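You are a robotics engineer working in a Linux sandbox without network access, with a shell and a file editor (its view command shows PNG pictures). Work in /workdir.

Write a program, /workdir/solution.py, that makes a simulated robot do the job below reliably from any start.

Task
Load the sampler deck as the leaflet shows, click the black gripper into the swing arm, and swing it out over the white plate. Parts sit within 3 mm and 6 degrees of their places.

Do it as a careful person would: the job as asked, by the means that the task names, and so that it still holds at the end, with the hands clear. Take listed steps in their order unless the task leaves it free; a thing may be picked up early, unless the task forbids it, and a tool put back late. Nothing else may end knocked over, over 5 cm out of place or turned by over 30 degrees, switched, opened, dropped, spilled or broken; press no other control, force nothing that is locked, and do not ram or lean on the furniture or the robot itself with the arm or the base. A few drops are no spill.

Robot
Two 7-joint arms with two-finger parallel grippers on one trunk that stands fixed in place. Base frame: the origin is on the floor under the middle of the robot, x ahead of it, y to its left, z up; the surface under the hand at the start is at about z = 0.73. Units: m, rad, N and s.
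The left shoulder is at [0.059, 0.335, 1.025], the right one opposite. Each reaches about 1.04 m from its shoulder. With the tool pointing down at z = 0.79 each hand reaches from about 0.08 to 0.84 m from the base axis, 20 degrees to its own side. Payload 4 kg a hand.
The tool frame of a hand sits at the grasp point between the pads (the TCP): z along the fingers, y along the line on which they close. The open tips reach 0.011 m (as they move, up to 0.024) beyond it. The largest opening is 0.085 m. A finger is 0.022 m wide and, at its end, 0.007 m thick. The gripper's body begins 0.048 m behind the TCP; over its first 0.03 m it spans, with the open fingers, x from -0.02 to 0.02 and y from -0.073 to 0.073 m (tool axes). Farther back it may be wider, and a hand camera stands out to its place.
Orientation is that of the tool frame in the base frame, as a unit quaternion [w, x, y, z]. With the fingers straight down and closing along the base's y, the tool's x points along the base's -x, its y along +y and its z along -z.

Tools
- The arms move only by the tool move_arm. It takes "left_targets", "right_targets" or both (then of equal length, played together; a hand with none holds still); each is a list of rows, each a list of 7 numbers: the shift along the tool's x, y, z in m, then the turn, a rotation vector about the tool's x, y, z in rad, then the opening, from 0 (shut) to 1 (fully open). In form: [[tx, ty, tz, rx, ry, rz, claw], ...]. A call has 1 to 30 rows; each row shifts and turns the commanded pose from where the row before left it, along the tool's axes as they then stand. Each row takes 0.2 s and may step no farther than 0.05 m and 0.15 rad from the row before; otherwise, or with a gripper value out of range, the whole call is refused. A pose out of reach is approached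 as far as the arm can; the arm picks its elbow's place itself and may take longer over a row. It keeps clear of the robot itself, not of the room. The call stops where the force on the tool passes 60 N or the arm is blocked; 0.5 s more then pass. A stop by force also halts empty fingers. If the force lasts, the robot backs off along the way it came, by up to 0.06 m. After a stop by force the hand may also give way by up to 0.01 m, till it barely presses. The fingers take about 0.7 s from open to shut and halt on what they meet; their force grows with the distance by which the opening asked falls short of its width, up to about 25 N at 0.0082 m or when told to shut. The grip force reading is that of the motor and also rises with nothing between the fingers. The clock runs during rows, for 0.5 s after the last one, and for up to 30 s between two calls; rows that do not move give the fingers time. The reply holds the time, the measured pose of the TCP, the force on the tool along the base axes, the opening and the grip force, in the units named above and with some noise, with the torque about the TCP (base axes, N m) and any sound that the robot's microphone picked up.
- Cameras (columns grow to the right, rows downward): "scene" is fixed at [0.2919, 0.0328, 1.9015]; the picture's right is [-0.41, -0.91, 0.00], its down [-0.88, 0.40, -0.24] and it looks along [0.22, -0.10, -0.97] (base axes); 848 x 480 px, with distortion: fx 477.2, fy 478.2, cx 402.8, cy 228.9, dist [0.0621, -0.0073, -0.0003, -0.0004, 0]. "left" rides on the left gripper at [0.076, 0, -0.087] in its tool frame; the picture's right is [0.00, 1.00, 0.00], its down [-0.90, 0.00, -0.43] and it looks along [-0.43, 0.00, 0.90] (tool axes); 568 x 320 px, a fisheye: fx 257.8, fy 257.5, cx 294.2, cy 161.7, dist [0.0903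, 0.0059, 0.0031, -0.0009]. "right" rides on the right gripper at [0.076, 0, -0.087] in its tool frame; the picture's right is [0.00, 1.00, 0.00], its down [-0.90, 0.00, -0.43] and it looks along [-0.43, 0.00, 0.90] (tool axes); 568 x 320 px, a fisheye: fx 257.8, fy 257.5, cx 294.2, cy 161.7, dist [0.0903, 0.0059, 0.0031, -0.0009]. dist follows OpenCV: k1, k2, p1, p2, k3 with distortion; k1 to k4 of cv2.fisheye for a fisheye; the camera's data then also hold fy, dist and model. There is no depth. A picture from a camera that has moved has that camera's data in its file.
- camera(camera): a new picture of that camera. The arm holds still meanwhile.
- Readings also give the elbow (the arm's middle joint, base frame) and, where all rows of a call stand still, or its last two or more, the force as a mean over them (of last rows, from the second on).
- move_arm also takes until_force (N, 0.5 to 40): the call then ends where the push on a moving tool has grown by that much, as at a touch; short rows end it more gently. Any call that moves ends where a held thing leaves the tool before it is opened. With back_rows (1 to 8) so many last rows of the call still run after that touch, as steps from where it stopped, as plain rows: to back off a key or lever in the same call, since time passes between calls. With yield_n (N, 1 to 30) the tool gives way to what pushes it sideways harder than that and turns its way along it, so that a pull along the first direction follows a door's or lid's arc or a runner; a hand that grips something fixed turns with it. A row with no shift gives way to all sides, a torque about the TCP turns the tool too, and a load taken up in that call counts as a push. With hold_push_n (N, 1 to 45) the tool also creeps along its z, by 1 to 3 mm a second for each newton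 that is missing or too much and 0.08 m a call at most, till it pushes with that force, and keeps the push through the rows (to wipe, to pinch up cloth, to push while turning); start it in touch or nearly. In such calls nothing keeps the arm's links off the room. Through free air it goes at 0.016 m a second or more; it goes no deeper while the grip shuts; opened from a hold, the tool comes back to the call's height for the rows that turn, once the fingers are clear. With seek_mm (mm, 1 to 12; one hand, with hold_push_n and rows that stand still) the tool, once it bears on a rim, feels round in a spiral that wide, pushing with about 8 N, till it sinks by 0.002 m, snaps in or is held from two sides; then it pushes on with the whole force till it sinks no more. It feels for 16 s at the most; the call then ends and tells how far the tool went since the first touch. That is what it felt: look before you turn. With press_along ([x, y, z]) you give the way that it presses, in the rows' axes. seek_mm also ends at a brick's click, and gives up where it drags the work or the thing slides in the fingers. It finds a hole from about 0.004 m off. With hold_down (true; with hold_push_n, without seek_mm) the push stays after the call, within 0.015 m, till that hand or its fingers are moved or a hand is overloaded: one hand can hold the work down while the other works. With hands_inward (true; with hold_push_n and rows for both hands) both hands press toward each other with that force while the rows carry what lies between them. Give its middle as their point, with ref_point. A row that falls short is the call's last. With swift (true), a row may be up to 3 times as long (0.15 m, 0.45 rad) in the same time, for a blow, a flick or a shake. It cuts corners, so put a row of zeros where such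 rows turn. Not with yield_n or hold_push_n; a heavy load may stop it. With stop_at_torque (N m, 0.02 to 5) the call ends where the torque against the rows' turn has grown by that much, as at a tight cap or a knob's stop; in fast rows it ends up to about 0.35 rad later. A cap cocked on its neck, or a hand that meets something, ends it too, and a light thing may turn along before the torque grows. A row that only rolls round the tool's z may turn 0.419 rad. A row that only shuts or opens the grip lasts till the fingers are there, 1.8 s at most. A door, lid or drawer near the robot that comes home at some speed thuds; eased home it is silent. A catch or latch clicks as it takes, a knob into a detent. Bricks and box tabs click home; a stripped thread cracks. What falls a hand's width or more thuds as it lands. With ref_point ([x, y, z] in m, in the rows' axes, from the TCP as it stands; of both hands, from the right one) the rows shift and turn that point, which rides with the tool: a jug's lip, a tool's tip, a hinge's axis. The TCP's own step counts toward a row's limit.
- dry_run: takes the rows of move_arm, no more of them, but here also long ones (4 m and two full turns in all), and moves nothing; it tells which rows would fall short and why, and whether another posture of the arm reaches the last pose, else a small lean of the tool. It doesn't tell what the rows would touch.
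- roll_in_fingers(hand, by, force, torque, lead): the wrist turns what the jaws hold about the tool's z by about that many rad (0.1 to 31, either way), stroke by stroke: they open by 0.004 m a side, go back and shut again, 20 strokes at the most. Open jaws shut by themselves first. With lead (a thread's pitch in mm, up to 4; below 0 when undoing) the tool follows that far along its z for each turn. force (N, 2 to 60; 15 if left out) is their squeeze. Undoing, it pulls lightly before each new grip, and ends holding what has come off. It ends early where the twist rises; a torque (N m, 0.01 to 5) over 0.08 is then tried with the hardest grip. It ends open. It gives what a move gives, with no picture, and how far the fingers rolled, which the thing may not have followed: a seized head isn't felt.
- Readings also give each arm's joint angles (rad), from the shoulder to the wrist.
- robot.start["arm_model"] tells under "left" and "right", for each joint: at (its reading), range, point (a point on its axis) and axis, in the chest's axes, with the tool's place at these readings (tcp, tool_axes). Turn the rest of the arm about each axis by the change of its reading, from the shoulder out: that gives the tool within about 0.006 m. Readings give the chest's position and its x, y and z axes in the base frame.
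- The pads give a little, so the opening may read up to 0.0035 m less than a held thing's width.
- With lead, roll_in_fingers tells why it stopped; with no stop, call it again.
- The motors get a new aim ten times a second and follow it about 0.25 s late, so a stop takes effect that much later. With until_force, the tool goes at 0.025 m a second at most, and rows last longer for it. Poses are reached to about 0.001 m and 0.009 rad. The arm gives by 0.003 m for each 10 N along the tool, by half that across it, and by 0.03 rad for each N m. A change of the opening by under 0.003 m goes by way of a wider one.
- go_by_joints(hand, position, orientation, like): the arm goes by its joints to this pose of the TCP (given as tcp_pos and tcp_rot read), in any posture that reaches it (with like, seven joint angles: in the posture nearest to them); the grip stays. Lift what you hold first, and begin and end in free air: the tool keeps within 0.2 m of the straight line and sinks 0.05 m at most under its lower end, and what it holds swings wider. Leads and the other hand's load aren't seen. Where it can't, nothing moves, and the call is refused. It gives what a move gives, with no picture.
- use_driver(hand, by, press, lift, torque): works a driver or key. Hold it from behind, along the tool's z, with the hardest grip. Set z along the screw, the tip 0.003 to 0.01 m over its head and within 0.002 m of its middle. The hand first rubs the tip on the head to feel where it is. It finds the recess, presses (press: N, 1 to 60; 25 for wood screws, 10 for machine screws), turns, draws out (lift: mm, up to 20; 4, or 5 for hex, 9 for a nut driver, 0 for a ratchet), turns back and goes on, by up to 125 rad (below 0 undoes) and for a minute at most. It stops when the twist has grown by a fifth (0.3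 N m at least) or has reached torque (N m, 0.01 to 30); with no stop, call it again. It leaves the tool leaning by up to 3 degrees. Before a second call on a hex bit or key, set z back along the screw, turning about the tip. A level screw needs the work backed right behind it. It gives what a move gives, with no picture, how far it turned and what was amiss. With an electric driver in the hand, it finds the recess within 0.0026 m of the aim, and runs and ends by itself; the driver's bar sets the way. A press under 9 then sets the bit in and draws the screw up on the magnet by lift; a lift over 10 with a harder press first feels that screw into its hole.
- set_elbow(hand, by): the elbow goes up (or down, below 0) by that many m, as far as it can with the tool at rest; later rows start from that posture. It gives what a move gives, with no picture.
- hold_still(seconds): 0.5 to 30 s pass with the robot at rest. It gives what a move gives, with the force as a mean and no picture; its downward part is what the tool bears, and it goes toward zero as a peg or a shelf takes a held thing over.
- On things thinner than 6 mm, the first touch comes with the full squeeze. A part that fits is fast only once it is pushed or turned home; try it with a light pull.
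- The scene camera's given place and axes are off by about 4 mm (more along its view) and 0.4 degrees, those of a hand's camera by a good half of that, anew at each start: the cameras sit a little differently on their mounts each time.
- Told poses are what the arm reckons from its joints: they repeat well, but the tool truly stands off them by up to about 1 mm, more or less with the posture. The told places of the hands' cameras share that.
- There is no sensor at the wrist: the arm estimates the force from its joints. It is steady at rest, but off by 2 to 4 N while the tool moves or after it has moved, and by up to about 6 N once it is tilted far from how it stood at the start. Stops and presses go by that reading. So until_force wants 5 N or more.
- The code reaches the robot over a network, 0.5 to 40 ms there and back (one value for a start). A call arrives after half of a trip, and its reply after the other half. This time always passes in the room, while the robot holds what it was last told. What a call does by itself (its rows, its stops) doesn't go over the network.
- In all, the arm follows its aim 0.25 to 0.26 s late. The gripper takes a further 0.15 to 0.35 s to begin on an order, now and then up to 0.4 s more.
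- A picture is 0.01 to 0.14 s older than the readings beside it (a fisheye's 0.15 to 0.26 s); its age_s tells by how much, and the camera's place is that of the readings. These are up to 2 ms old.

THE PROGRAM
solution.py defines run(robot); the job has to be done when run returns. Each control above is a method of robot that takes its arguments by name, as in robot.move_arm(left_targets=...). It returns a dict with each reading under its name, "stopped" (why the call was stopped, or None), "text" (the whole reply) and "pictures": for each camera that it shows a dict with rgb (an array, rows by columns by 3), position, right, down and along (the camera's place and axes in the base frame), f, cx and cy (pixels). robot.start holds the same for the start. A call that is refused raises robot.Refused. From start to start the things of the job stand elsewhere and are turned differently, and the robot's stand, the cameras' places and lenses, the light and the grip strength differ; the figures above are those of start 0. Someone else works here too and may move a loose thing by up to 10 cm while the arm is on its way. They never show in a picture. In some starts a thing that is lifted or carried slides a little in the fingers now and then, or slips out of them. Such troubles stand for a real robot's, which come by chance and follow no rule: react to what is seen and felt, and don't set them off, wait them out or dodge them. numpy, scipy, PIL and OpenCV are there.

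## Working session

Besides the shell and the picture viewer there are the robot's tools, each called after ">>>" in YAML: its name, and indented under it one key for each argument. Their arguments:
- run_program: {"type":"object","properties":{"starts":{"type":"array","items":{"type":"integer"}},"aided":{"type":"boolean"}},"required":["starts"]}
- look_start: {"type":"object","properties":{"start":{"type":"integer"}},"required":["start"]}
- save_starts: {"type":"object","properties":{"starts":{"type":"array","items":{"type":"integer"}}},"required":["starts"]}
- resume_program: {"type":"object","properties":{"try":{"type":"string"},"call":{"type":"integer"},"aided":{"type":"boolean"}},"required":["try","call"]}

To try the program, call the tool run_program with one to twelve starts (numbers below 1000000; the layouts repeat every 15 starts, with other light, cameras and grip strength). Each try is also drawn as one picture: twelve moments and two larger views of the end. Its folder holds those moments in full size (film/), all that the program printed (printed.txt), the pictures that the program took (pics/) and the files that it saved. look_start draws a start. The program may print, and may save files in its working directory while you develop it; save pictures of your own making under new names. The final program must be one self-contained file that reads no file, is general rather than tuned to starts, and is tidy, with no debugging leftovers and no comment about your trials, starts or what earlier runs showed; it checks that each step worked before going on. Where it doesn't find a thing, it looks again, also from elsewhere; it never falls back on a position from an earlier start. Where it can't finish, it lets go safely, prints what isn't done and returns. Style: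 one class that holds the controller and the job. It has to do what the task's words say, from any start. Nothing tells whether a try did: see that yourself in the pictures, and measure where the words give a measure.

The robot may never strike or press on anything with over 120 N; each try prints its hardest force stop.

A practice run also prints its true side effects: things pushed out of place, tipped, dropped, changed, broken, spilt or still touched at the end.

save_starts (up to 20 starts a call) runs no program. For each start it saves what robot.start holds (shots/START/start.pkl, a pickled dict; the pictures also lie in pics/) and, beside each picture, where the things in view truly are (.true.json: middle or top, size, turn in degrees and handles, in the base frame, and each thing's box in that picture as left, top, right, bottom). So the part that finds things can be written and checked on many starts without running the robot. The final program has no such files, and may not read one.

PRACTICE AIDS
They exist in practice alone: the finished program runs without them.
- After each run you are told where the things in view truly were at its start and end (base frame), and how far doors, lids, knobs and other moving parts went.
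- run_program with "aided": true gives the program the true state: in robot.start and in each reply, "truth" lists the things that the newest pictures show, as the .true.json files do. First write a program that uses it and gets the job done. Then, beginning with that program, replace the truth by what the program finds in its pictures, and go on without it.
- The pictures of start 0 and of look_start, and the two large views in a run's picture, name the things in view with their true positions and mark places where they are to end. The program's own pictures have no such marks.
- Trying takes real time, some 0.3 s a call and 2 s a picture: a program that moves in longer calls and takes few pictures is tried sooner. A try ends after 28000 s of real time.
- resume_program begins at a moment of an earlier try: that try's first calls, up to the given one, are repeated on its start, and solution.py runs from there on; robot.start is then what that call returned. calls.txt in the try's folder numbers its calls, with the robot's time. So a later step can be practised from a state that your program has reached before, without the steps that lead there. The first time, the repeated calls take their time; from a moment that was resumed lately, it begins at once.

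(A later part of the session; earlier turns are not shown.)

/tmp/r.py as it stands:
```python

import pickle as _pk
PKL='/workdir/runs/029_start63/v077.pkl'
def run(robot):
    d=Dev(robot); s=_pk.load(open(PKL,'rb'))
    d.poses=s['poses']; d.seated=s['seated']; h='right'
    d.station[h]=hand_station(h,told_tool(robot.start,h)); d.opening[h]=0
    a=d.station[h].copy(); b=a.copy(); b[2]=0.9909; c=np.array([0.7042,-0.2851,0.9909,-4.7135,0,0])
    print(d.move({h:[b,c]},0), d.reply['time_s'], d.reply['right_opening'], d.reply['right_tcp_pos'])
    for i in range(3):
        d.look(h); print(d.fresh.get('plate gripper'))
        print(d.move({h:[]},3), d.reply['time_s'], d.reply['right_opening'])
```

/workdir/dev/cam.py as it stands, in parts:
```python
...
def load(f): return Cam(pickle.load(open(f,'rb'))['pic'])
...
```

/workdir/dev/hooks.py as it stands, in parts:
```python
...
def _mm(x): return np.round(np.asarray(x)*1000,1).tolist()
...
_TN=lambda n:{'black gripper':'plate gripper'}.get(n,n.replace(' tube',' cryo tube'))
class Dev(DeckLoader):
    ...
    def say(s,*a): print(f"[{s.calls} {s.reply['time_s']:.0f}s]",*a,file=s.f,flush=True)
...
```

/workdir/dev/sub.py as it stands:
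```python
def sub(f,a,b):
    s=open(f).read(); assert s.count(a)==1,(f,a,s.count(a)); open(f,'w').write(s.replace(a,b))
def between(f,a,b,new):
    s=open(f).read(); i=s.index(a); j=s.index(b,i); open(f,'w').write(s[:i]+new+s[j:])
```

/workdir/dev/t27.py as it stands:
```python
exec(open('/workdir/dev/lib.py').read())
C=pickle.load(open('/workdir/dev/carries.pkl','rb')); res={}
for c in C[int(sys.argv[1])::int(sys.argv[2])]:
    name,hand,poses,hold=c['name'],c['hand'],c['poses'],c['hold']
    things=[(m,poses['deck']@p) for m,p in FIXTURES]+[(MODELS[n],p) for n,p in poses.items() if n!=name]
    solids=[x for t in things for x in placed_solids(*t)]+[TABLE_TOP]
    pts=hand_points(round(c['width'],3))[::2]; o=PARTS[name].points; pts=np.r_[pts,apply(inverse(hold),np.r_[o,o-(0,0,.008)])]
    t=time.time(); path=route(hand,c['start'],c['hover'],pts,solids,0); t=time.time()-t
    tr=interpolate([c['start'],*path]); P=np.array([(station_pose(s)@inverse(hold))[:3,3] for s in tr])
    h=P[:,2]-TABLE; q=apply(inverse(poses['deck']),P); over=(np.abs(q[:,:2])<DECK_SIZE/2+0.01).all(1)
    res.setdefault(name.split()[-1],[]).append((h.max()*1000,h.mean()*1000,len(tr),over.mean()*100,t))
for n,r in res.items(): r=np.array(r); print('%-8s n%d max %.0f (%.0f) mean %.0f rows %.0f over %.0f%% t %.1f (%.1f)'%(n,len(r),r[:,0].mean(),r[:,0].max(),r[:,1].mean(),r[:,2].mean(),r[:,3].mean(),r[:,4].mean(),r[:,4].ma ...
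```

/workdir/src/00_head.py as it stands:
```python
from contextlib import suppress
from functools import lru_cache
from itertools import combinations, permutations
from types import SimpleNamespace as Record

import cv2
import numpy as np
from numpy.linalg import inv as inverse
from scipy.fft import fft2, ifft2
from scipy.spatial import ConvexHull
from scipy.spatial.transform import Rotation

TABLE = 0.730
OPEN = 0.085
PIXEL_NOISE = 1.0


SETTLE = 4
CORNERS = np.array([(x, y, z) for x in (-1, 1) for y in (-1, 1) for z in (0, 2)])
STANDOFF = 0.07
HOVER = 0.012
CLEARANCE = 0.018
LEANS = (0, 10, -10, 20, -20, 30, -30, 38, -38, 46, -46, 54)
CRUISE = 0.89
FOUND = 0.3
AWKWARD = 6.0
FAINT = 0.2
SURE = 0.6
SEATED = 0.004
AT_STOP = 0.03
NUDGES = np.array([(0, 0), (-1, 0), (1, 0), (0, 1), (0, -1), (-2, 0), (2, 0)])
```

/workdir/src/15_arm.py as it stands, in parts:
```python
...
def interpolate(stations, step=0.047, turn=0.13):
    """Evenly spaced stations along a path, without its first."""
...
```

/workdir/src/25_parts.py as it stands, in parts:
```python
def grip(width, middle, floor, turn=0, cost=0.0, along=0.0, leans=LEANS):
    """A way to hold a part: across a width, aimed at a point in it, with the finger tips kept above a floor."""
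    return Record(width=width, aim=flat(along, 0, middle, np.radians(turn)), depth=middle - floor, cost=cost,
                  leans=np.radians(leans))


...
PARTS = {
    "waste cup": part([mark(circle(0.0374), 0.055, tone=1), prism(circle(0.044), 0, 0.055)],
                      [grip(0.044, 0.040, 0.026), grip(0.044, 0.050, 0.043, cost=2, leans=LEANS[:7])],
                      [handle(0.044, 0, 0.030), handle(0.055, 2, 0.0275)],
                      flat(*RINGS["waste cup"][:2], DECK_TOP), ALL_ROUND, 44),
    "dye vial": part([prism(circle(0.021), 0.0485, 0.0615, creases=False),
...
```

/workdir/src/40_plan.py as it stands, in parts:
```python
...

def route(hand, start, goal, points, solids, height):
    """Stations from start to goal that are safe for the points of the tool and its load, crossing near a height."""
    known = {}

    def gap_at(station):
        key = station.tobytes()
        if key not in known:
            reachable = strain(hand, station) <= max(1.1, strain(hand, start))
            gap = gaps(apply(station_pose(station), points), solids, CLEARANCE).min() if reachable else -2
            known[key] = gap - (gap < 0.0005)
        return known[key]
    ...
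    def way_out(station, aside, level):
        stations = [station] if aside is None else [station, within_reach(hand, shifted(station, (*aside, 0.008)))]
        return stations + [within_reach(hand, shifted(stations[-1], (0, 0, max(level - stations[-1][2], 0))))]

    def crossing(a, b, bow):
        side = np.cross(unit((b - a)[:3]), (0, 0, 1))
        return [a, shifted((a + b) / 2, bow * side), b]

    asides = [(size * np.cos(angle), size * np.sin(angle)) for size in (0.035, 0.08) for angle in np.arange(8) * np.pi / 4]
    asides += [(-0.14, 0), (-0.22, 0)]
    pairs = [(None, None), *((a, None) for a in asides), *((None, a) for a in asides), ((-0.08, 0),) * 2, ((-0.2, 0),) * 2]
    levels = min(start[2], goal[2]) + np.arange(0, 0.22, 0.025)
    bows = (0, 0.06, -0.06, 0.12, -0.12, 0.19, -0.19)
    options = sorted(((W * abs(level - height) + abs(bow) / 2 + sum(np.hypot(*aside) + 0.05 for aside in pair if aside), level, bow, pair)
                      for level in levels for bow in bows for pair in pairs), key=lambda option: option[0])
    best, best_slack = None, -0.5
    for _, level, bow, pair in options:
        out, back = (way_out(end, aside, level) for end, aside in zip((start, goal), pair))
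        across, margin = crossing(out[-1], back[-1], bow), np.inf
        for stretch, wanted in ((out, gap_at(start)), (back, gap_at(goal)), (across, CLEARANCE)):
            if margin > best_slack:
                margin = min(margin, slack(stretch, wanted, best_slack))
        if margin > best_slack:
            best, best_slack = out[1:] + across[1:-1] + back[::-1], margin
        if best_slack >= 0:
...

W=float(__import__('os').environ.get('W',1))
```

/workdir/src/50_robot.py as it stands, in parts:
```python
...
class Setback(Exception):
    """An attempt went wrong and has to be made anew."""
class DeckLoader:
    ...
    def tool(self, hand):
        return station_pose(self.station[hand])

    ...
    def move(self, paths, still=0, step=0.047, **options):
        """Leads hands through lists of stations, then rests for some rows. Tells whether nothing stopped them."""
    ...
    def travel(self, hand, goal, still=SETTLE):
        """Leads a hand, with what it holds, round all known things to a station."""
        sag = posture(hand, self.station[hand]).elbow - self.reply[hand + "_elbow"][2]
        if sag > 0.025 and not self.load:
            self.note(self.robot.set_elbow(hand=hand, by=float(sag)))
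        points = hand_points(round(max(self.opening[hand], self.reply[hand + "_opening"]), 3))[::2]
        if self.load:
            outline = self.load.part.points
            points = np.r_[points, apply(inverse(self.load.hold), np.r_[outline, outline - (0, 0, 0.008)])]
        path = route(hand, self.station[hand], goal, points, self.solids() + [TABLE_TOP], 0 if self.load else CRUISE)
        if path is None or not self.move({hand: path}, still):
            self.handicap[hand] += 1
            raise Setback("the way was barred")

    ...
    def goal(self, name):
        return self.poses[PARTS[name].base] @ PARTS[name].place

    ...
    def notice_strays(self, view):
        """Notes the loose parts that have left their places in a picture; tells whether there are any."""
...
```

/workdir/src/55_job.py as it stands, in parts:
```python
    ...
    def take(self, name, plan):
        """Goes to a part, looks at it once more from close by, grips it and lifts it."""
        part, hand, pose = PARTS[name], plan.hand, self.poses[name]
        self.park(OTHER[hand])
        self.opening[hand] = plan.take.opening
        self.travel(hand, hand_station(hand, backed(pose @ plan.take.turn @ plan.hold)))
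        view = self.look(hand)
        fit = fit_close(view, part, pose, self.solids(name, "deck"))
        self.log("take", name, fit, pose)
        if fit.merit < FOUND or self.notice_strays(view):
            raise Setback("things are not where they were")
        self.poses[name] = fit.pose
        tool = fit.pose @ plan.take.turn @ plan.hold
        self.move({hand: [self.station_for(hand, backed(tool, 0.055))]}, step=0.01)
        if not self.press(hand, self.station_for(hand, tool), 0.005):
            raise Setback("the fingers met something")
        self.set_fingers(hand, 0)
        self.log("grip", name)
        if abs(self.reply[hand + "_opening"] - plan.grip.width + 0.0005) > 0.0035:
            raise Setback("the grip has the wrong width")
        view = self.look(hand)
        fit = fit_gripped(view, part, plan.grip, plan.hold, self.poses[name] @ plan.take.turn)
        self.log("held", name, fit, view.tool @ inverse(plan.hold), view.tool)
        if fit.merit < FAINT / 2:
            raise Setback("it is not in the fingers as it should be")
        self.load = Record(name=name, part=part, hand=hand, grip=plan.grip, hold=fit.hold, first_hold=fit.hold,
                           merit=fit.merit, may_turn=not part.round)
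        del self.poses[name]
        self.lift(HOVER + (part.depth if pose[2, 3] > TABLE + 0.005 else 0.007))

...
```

```bash
cd /workdir && for d in runs/01[4-9]* runs/02[0-9]*; do [ -f $d/log.txt ] || continue; awk -v d=$(basename $d) '/=====/{cur=$4" "$5; } /STRAY/{print d, "during", cur, substr($0,1,60)} / take /{for(i=1;i<=NF;i++) if($i=="m" && $(i+1)<0.25) print d, cur, "take", $(i+1), $(NF-4),$(NF-3),$(NF-2)}' $d/log.txt; done
```

```text
014_start0 waste cup take -1.00 [1, 0, 0]
014_start0 dye vial take -1.00 [0, 1, 0]
014_start0 tube block take -1.00 [0, 1, 0]
014_start0 blue trough take -1.00 [0, 1, 0]
014_start0 orange trough take -1.00 [0, 1, 0]
014_start0 tip rack take -1.00 [0, 1, 0]
014_start0 purple tube take -1.00 [-1, 1, 0]
014_start0 green tube take -1.00 [0, 1, 0]
014_start0 yellow tube take -1.00 [-1, 1, 0]
014_start0 red tube take -1.00 [0, 1, 0]
014_start0 assay plate take -1.00 [1, 1, 0]
014_start0 plate cover take -1.00 [-1, 0, 0]
014_start0 black gripper take -1.00 [0, 0, 0]
014_start1 waste cup take -1.00 [1, 0, 0]
014_start1 dye vial take -1.00 [0, 0, 0]
014_start1 tube block take -1.00 [1, 0, 0]
014_start1 blue trough take -1.00 [1, 0, 0]
014_start1 orange trough take -1.00 [1, 0, 0]
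014_start1 tip rack take -1.00 [1, -1, 0]
014_start1 purple tube take -1.00 [1, 1, 0]
014_start1 green tube take -1.00 [0, 0, 0]
014_start1 yellow tube take -1.00 [0, -1, 0]
014_start1 red tube take -1.00 [0, 0, 0]
014_start1 assay plate take -1.00 [-1, -1, 0]
014_start2 waste cup take -1.00 [1, 0, 0]
014_start2 dye vial take -1.00 [0, 1, 0]
014_start2 tube block take -1.00 [1, -1, 0]
014_start2 blue trough take -1.00 [0, 0, 0]
014_start2 orange trough take -1.00 [0, 1, 0]
014_start2 tip rack take -1.00 [2, -1, 0]
014_start2 purple tube take -1.00 [1, 0, 0]
014_start2 green tube take -1.00 [0, 0, 0]
014_start2 yellow tube take -1.00 [0, 1, 0]
014_start2 red tube take -1.00 [1, 0, 0]
014_start2 assay plate take -1.00 [1, 0, 0]
014_start2 plate cover take -1.00 [0, 1, 0]
014_start2 black gripper take -1.00 [1, 1, 0]
014_start3 waste cup take -1.00 [1, 0, 0]
014_start3 dye vial take -1.00 [1, 0, 0]
014_start3 tube block take -1.00 [1, 1, 0]
014_start3 tube block take -1.00 [1, 0, 0]
014_start3 blue trough take -1.00 [-1, 1, 0]
014_start3 orange trough take -1.00 [-1, 0, 0]
014_start3 tip rack take -1.00 [0, 1, 0]
014_start3 purple tube take -1.00 [0, 1, 0]
014_start3 green tube take -1.00 [0, 1, 0]
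014_start3 yellow tube take -1.00 [1, 1, 0]
014_start3 red tube take -1.00 [0, 0, 0]
014_start3 assay plate take -1.00 [0, 1, 0]
014_start3 plate cover take -1.00 [0, 1, 0]
014_start3 black gripper take -1.00 [-1, 0, 0]
016_start7 plate cover take 0.00 [-52, 10, 0]
017_start40 tip rack take 0.07 [27, -72, 0]
018_start41 blue trough take 0.00 [-74, -53, -1]
026_start50 waste cup take 0.01 [2, -87, 1]
026_start54 waste cup take 0.00 [-74, -27, 1]
028_start54 during  [7 111s] note red tube STRAY
029_start68 waste cup take 0.00 [-49, -3, 1]
```

```bash
cd /workdir && cat > /tmp/e.py <<'E'
exec(open('dev/sub.py').read())
f='src/40_plan.py'
sub(f,'''def route(hand, start, goal, points, solids, height):
    """Stations from start to goal that are safe for the points of the tool and its load, crossing near a height."""
''','''def route(hand, start, goal, points, solids, laden):
    """Stations from start to goal that are safe for the points of the tool and its load; a load is kept low."""
''')
between(f,"    asides = [(size","    best, best_slack = None",'''    def cost(option):
        level, bow, pair = option
        detour = abs(bow) / 2 + sum(np.hypot(*aside) + 0.05 for aside in pair if aside)
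        return detour + (2.6 * level if laden else abs(level - CRUISE))

    asides = [(size * np.cos(turn), size * np.sin(turn)) for size in (0.035, 0.08) for turn in np.arange(8) * np.pi / 4]
    asides += [(-0.14, 0), (-0.22, 0)]
    pairs = [*product([None, *asides], [None]), *product([None], asides), ((-0.08, 0),) * 2, ((-0.2, 0),) * 2]
    levels = min(start[2], goal[2]) + np.arange(0, 0.22, 0.025)
''')
sub(f,"for _, level, bow, pair in options:","for level, bow, pair in sorted(product(levels, BOWS, pairs), key=cost):")
sub(f,"""

W=float(__import__('os').environ.get('W',1))
""","\n")
sub('src/00_head.py',"combinations, permutations","combinations, permutations, product")
sub('src/00_head.py',"CRUISE = 0.89\n","CRUISE = 0.89\nBOWS = (0, 0.06, -0.06, 0.12, -0.12, 0.19, -0.19)\n")
sub('src/50_robot.py',"0 if self.load else CRUISE)","bool(self.load))")
sub('src/55_job.py','''        if fit.merit < FOUND or self.notice_strays(view):
            raise Setback("things are not where they were")
''','''        if fit.merit < (FAINT if self.doubts[name] else FOUND):
            self.doubts[name] += 1
            raise Setback("it is not where it was")
        if self.notice_strays(view):
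            raise Setback("other things are not where they were")
''')
E
python3 /tmp/e.py; sed -i 's/pts,solids,0)/pts,solids,True)/' dev/t27.py
cat > dev/drop.py <<'E'

_rng=np.random.default_rng(int(abs(1e6*0)))
class Drop(Dev):
    def travel(s,hand,goal,still=SETTLE):
        if s.load and s.load.name not in s.dropped and s.rng.random()<s.chance:
            s.dropped.append(s.load.name); move=s.move
            def cut(paths,still=0,step=0.047,**kw):
                tr=interpolate([s.station[hand],*paths[hand]]); k=max(1,int(round(len(tr)*s.rng.uniform(*s.span))))
                del s.move
                s.move({hand:tr[:k]}); s.say('DROP',s.load.name,k,len(tr),_mm((s.tool(hand)@inverse(s.load.hold))[:3,3]))
                s.opening[hand]=min(s.load.grip.width+0.014,OPEN); s.move({hand:[]},3); s.opening[hand]=0; s.move({hand:[]},5)
                return False
            s.move=cut
        elif s.load: s.dropped.append(s.load.name)
        super().travel(hand,goal,still)
    def install(s,name):
        if PARTS[name].base not in s.poses or (PARTS[name].base in PARTS and PARTS[name].base not in s.seated): return
        try: super().install(name)
        except Unfinished as e: s.say('note GAVE UP',e,s.truth.get(_TN(name))); s.strays=[]
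def run(robot):
    d=Drop(robot); d.dropped=[]; d.rng=np.random.default_rng(int(abs(robot.start['left_tcp_pos'][0]*1e4))); d.chance=CHANCE; d.span=SPAN
    try: d.run()
    except Exception: print(traceback.format_exc()[-400:]); d.say(traceback.format_exc()[-900:])
E
echo "CHANCE=0.45; SPAN=(0.45,0.97)" > /tmp/r.py; ./build.sh dev/hooks.py dev/drop.py /tmp/r.py; cat build.sh; OMP_NUM_THREADS=1 python3 dev/t27.py 0 3
```

```text
1763 solution.py
#!/bin/bash
cd /workdir; cat src/*.py "$@" > solution.py; python -m py_compile solution.py && wc -l solution.py
cup      n6 max 110 (167) mean 93 rows 17 over 42% t 5.1 (7.4)
trough   n12 max 75 (95) mean 69 rows 15 over 55% t 0.5 (0.9)
tube     n23 max 94 (121) mean 83 rows 14 over 44% t 1.5 (2.7)
gripper  n6 max 87 (95) mean 69 rows 18 over 11% t 1.7 (3.5)
block    n5 max 54 (94) mean 52 rows 16 over 57% t 0.4 (1.1)
rack     n5 max 45 (45) mean 43 rows 13 over 38% t 0.2 (0.3)
cover    n5 max 109 (119) mean 88 rows 11 over 46% t 1.5 (2.1)
vial     n6 max 69 (94) mean 65 rows 20 over 58% t 1.3 (2.3)
plate    n6 max 69 (120) mean 62 rows 15 over 33% t 0.7 (1.6)
```

>>> run_program:
  starts: [61,62,64,66,67,70]
  aided: true

```text
start 61: the program ran to its end; ended at 1499 s after 712 calls; force stops 0; side effects: none; picture: runs/031_start61/film.png
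truly, at the start (base frame, m): tip rack middle [0.568, 0.345, 0.757], turned -164.0 degrees; tube block middle [0.638, 0.2, 0.745], turned 90.0 degrees; blue trough middle [0.66, 0.336, 0.751], turned -174.0 degrees; orange trough middle [0.391, 0.046, 0.751], turned 6.0 degrees; assay plate middle [0.667, -0.288, 0.739], turned -89.0 degrees; plate cover middle [0.428, -0.356, 0.741], turned 142.0 degrees; dye vial middle [0.445, -0.114, 0.761], turned 0.0 degrees; waste cup middle [0.785, -0.314, 0.757], turned -101.0 degrees; red cryo tube middle [0.732, 0.382, 0.762], turned 159.0 degrees; yellow cryo tube middle [0.829, 0.223, 0.762], turned -14.0 degrees; green cryo tube middle [0.716, -0.073, 0.762], turned 163.0 degrees; purple cryo tube middle [0.716, 0.091, 0.762], turned -14.0 degrees; plate gripper middle [0.349, -0.14, 0.782], turned -140.0 degrees; swing arm middle [0.655, -0.15, 0.849], turned to 0.0 degrees (shut 0.0, open 90.0); deck leaflet middle [0.848, -0.023, 0.863], turned -90.0 degrees; roller middle [0.495, -0.451, 0.742], turned -90.0 degrees
truly, at the end (base frame, m): 
truly, parts that move: swing arm turns from 0 (shut) to 90 (open) degrees: 0 at the start, 0 to 0 on the way, 0 at the end
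The deck is loaded and the gripper is swung out over the plate.

start 62: the program ran to its end; ended at 1043 s after 493 calls; force stops 0; side effects: none; picture: runs/031_start62/film.png
truly, at the start (base frame, m): tip rack middle [0.372, -0.026, 0.757], turned -58.0 degrees; tube block middle [0.45, 0.284, 0.745], turned -14.0 degrees; blue trough middle [0.624, 0.201, 0.751], turned 94.0 degrees; orange trough middle [0.359, 0.107, 0.751], turned 99.0 degrees; assay plate middle [0.569, -0.402, 0.739], turned -155.0 degrees; plate cover middle [0.717, -0.366, 0.741], turned 117.0 degrees; dye vial middle [0.601, -0.27, 0.761], turned -124.0 degrees; waste cup middle [0.878, -0.356, 0.757], turned -150.0 degrees; red cryo tube middle [0.619, 0.263, 0.762], turned -170.0 degrees; yellow cryo tube middle [0.669, 0.288, 0.762], turned 115.0 degrees; green cryo tube middle [0.797, 0.355, 0.762], turned -89.0 degrees; purple cryo tube middle [0.447, 0.149, 0.762], turned 66.0 degrees; plate gripper middle [0.468, -0.243, 0.782], turned -142.0 degrees; swing arm middle [0.655, -0.2, 0.849], turned to 0.0 degrees (shut 0.0, open 90.0); roller middle [0.495, -0.501, 0.742], turned -90.0 degrees; deck leaflet middle [0.844, -0.068, 0.863], turned -90.0 degrees
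truly, at the end (base frame, m): tip rack middle [0.545, 0.075, 0.769], turned 90.0 degrees; tube block middle [0.545, 0.006, 0.757], turned 90.0 degrees; blue trough middle [0.545, -0.05, 0.763], turned -90.0 degrees; orange trough middle [0.545, -0.102, 0.763], turned 90.0 degrees; assay plate middle [0.545, -0.175, 0.751], turned -90.0 degrees; plate cover middle [0.546, -0.175, 0.763], turned 90.0 degrees; dye vial middle [0.647, -0.019, 0.773], turned -139.0 degrees; waste cup middle [0.647, 0.065, 0.769], turned 60.0 degrees; red cryo tube middle [0.505, 0.005, 0.778], turned -170.0 degrees; yellow cryo tube middle [0.533, 0.006, 0.778], turned 126.0 degrees; green cryo tube middle [0.559, 0.006, 0.778], turned 59.0 degrees; purple cryo tube middle [0.587, 0.006, 0.778], turned -56.0 degrees; plate gripper middle [0.56, -0.175, 0.832], turned 0.0 degrees; green fitting middle [0.398, 0.53, 0.736], turned 0.0 degrees; blue fitting middle [0.361, 0.518, 0.736], turned 0.0 degrees; roller middle [0.495, -0.543, 0.742], turned -90.0 degrees
truly, parts that move: swing arm turns from 0 (shut) to 90 (open) degrees: 0 at the start, 0 to 90 on the way, 90 at the end
The deck is loaded and the gripper is swung out over the plate.

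start 64: the program ran to its end; ended at 1098 s after 564 calls; force stops 0; side effects: none; picture: runs/031_start64/film.png
truly, at the start (base frame, m): tip rack middle [0.595, 0.398, 0.757], turned 5.0 degrees; tube block middle [0.439, 0.052, 0.745], turned 104.0 degrees; blue trough middle [0.762, 0.142, 0.751], turned -171.0 degrees; orange trough middle [0.451, 0.257, 0.751], turned -169.0 degrees; assay plate middle [0.723, -0.375, 0.739], turned -148.0 degrees; plate cover middle [0.672, -0.258, 0.741], turned -85.0 degrees; dye vial middle [0.597, -0.333, 0.761], turned 6.0 degrees; waste cup middle [0.831, -0.305, 0.757], turned 79.0 degrees; red cryo tube middle [0.64, 0.207, 0.762], turned -97.0 degrees; yellow cryo tube middle [0.722, 0.388, 0.762], turned 88.0 degrees; green cryo tube middle [0.669, 0.333, 0.762], turned -142.0 degrees; purple cryo tube middle [0.882, 0.225, 0.762], turned -64.0 degrees; plate gripper middle [0.493, -0.353, 0.782], turned -146.0 degrees; swing arm middle [0.705, -0.15, 0.849], turned to 0.0 degrees (shut 0.0, open 90.0); cryo tube stand middle [0.79, 0.275, 0.742], turned -90.0 degrees; blue fitting middle [0.411, 0.568, 0.736], turned 0.0 degrees
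truly, at the end (base frame, m): tip rack middle [0.595, 0.125, 0.769], turned 90.0 degrees; tube block middle [0.595, 0.056, 0.757], turned -90.0 degrees; blue trough middle [0.595, 0.0, 0.763], turned -90.0 degrees; orange trough middle [0.595, -0.052, 0.763], turned -90.0 degrees; assay plate middle [0.595, -0.125, 0.751], turned -90.0 degrees; plate cover middle [0.592, -0.203, 0.749], turned -104.0 degrees; dye vial middle [0.697, 0.029, 0.773], turned -141.0 degrees; waste cup middle [0.698, 0.115, 0.77], turned 58.0 degrees; red cryo tube middle [0.554, 0.057, 0.778], turned 83.0 degrees; yellow cryo tube middle [0.582, 0.056, 0.778], turned 133.0 degrees; green cryo tube middle [0.624, 0.086, 0.751], turned -88.0 degrees; purple cryo tube middle [0.635, 0.057, 0.778], turned -138.0 degrees; plate gripper middle [0.61, -0.125, 0.832], turned 0.0 degrees; blue fitting middle [0.411, 0.568, 0.736], turned 0.0 degrees; yellow fitting middle [0.374, 0.58, 0.736], turned 0.0 degrees; green fitting middle [0.448, 0.58, 0.736], turned 0.0 degrees
truly, parts that move: swing arm turns from 0 (shut) to 90 (open) degrees: 0 at the start, 0 to 90 on the way, 90 at the end
The deck is loaded and the gripper is swung out over the plate.

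start 66: the program ran to its end; ended at 795 s after 410 calls; force stops 0; side effects: none; picture: runs/031_start66/film.png
truly, at the start (base frame, m): tip rack middle [0.403, 0.0, 0.757], turned 79.0 degrees; tube block middle [0.41, 0.23, 0.745], turned 6.0 degrees; blue trough middle [0.434, 0.093, 0.751], turned 121.0 degrees; orange trough middle [0.633, 0.258, 0.751], turned -83.0 degrees; assay plate middle [0.651, -0.386, 0.739], turned -109.0 degrees; plate cover middle [0.652, -0.237, 0.741], turned -85.0 degrees; dye vial middle [0.653, -0.309, 0.761], turned 12.0 degrees; waste cup middle [0.804, -0.403, 0.757], turned 176.0 degrees; red cryo tube middle [0.721, 0.342, 0.762], turned -141.0 degrees; yellow cryo tube middle [0.532, 0.275, 0.762], turned -15.0 degrees; green cryo tube middle [0.867, 0.154, 0.762], turned 20.0 degrees; purple cryo tube middle [0.666, 0.175, 0.762], turned 116.0 degrees; plate gripper middle [0.403, -0.19, 0.782], turned 55.0 degrees; swing arm middle [0.705, -0.15, 0.849], turned to 0.0 degrees (shut 0.0, open 90.0); roller middle [0.545, -0.451, 0.742], turned -90.0 degrees; roller middle [0.545, -0.493, 0.742], turned -90.0 degrees
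truly, at the end (base frame, m): tip rack middle [0.595, 0.125, 0.769], turned 90.0 degrees; tube block middle [0.595, 0.056, 0.757], turned -90.0 degrees; blue trough middle [0.595, 0.0, 0.763], turned -90.0 degrees; orange trough middle [0.595, -0.052, 0.763], turned -90.0 degrees; assay plate middle [0.595, -0.125, 0.751], turned -90.0 degrees; plate cover middle [0.596, -0.124, 0.763], turned -90.0 degrees; dye vial middle [0.697, 0.03, 0.773], turned -153.0 degrees; waste cup middle [0.697, 0.115, 0.77], turned -124.0 degrees; red cryo tube middle [0.554, 0.057, 0.778], turned -141.0 degrees; yellow cryo tube middle [0.581, 0.057, 0.778], turned 83.0 degrees; green cryo tube middle [0.609, 0.057, 0.778], turned 35.0 degrees; purple cryo tube middle [0.635, 0.056, 0.778], turned 101.0 degrees; plate gripper middle [0.61, -0.125, 0.832], turned 0.0 degrees; blue fitting middle [0.411, 0.568, 0.736], turned 0.0 degrees; green fitting middle [0.448, 0.58, 0.736], turned 0.0 degrees; yellow fitting middle [0.374, 0.58, 0.736], turned 0.0 degrees
truly, parts that move: swing arm turns from 0 (shut) to 90 (open) degrees: 0 at the start, 0 to 90 on the way, 90 at the end
The deck is loaded and the gripper is swung out over the plate.

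start 67: the program ran to its end; ended at 1828 s after 931 calls; force stops 0; side effects: none; picture: runs/031_start67/film.png
truly, at the start (base frame, m): tip rack middle [0.455, 0.331, 0.757], turned -176.0 degrees; tube block middle [0.432, 0.156, 0.745], turned -11.0 degrees; blue trough middle [0.606, 0.302, 0.751], turned -99.0 degrees; orange trough middle [0.621, 0.399, 0.751], turned 117.0 degrees; assay plate middle [0.35, -0.29, 0.739], turned -45.0 degrees; plate cover middle [0.631, -0.243, 0.741], turned -85.0 degrees; dye vial middle [0.682, -0.407, 0.761], turned -31.0 degrees; waste cup middle [0.603, -0.401, 0.757], turned 96.0 degrees; red cryo tube middle [0.714, 0.127, 0.762], turned -174.0 degrees; yellow cryo tube middle [0.65, 0.214, 0.762], turned -110.0 degrees; green cryo tube middle [0.504, 0.215, 0.762], turned -125.0 degrees; purple cryo tube middle [0.605, 0.225, 0.762], turned 42.0 degrees; plate gripper middle [0.775, -0.324, 0.782], turned -151.0 degrees; swing arm middle [0.655, -0.15, 0.849], turned to 0.0 degrees (shut 0.0, open 90.0); roller middle [0.495, -0.451, 0.742], turned -90.0 degrees
truly, at the end (base frame, m): tip rack middle [0.545, 0.125, 0.769], turned 90.0 degrees; tube block middle [0.545, 0.056, 0.757], turned -90.0 degrees; blue trough middle [0.545, 0.0, 0.763], turned -90.0 degrees; orange trough middle [0.545, -0.051, 0.763], turned -90.0 degrees; assay plate middle [0.545, -0.125, 0.751], turned 90.0 degrees; plate cover middle [0.537, -0.096, 0.766], turned 91.0 degrees; dye vial middle [0.54, -0.204, 0.744], turned 97.0 degrees; waste cup middle [0.647, 0.114, 0.77], turned 79.0 degrees; red cryo tube middle [0.505, 0.056, 0.778], turned 169.0 degrees; yellow cryo tube middle [0.531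, 0.056, 0.778], turned -5.0 degrees; green cryo tube middle [0.558, 0.056, 0.778], turned -28.0 degrees; purple cryo tube middle [0.586, 0.056, 0.778], turned 168.0 degrees; plate gripper middle [0.56, -0.125, 0.832], turned 0.0 degrees; green fitting middle [0.398, 0.58, 0.736], turned 0.0 degrees; blue fitting middle [0.361, 0.568, 0.736], turned 0.0 degrees; roller middle [0.495, -0.535, 0.742], turned -90.0 degrees
truly, parts that move: swing arm turns from 0 (shut) to 90 (open) degrees: 0 at the start, 0 to 90 on the way, 90 at the end
The deck is loaded and the gripper is swung out over the plate.

start 70: the program ran to its end; ended at 753 s after 379 calls; force stops 0; side effects: none; picture: runs/031_start70/film.png
truly, at the start (base frame, m): tip rack middle [0.5, 0.181, 0.757], turned 40.0 degrees; tube block middle [0.407, -0.03, 0.745], turned -2.0 degrees; blue trough middle [0.752, 0.263, 0.751], turned 89.0 degrees; orange trough middle [0.603, 0.103, 0.751], turned -178.0 degrees; assay plate middle [0.752, -0.493, 0.739], turned -105.0 degrees; plate cover middle [0.901, -0.474, 0.741], turned 10.0 degrees; dye vial middle [0.521, -0.49, 0.761], turned -151.0 degrees; waste cup middle [0.689, -0.39, 0.757], turned -14.0 degrees; red cryo tube middle [0.479, -0.062, 0.762], turned -52.0 degrees; yellow cryo tube middle [0.965, 0.161, 0.762], turned -171.0 degrees; green cryo tube middle [0.717, 0.204, 0.762], turned -75.0 degrees; purple cryo tube middle [0.759, 0.154, 0.762], turned 122.0 degrees; plate gripper middle [0.47, -0.143, 0.782], turned 105.0 degrees; blue fitting middle [0.461, 0.418, 0.736], turned 0.0 degrees; white fitting middle [0.387, 0.418, 0.736], turned 0.0 degrees; yellow fitting middle [0.424, 0.43, 0.736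], turned 0.0 degrees
truly, at the end (base frame, m): tip rack middle [0.645, -0.025, 0.769], turned 90.0 degrees; tube block middle [0.645, -0.094, 0.757], turned -90.0 degrees; blue trough middle [0.645, -0.149, 0.763], turned 90.0 degrees; orange trough middle [0.645, -0.202, 0.763], turned 90.0 degrees; assay plate middle [0.645, -0.275, 0.751], turned -90.0 degrees; plate cover middle [0.645, -0.275, 0.763], turned 90.0 degrees; dye vial middle [0.747, -0.12, 0.773], turned -31.0 degrees; waste cup middle [0.747, -0.034, 0.769], turned 126.0 degrees; red cryo tube middle [0.604, -0.094, 0.778], turned 23.0 degrees; yellow cryo tube middle [0.632, -0.094, 0.778], turned -155.0 degrees; green cryo tube middle [0.659, -0.093, 0.778], turned -76.0 degrees; purple cryo tube middle [0.685, -0.094, 0.778], turned -115.0 degrees; plate gripper middle [0.66, -0.275, 0.832], turned 0.0 degrees; roller middle [0.595, -0.601, 0.742], turned -90.0 degrees; roller middle [0.595, -0.643, 0.742], turned -90.0 degrees; roller middle [0.595, -0.685, 0.742], turned -90.0 degrees
truly, parts that move: swing arm turns from 0 (shut) to 90 (open) degrees: 0 at the start, 0 to 90 on the way, 90 at the end
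The deck is loaded and the gripper is swung out over the plate.
```

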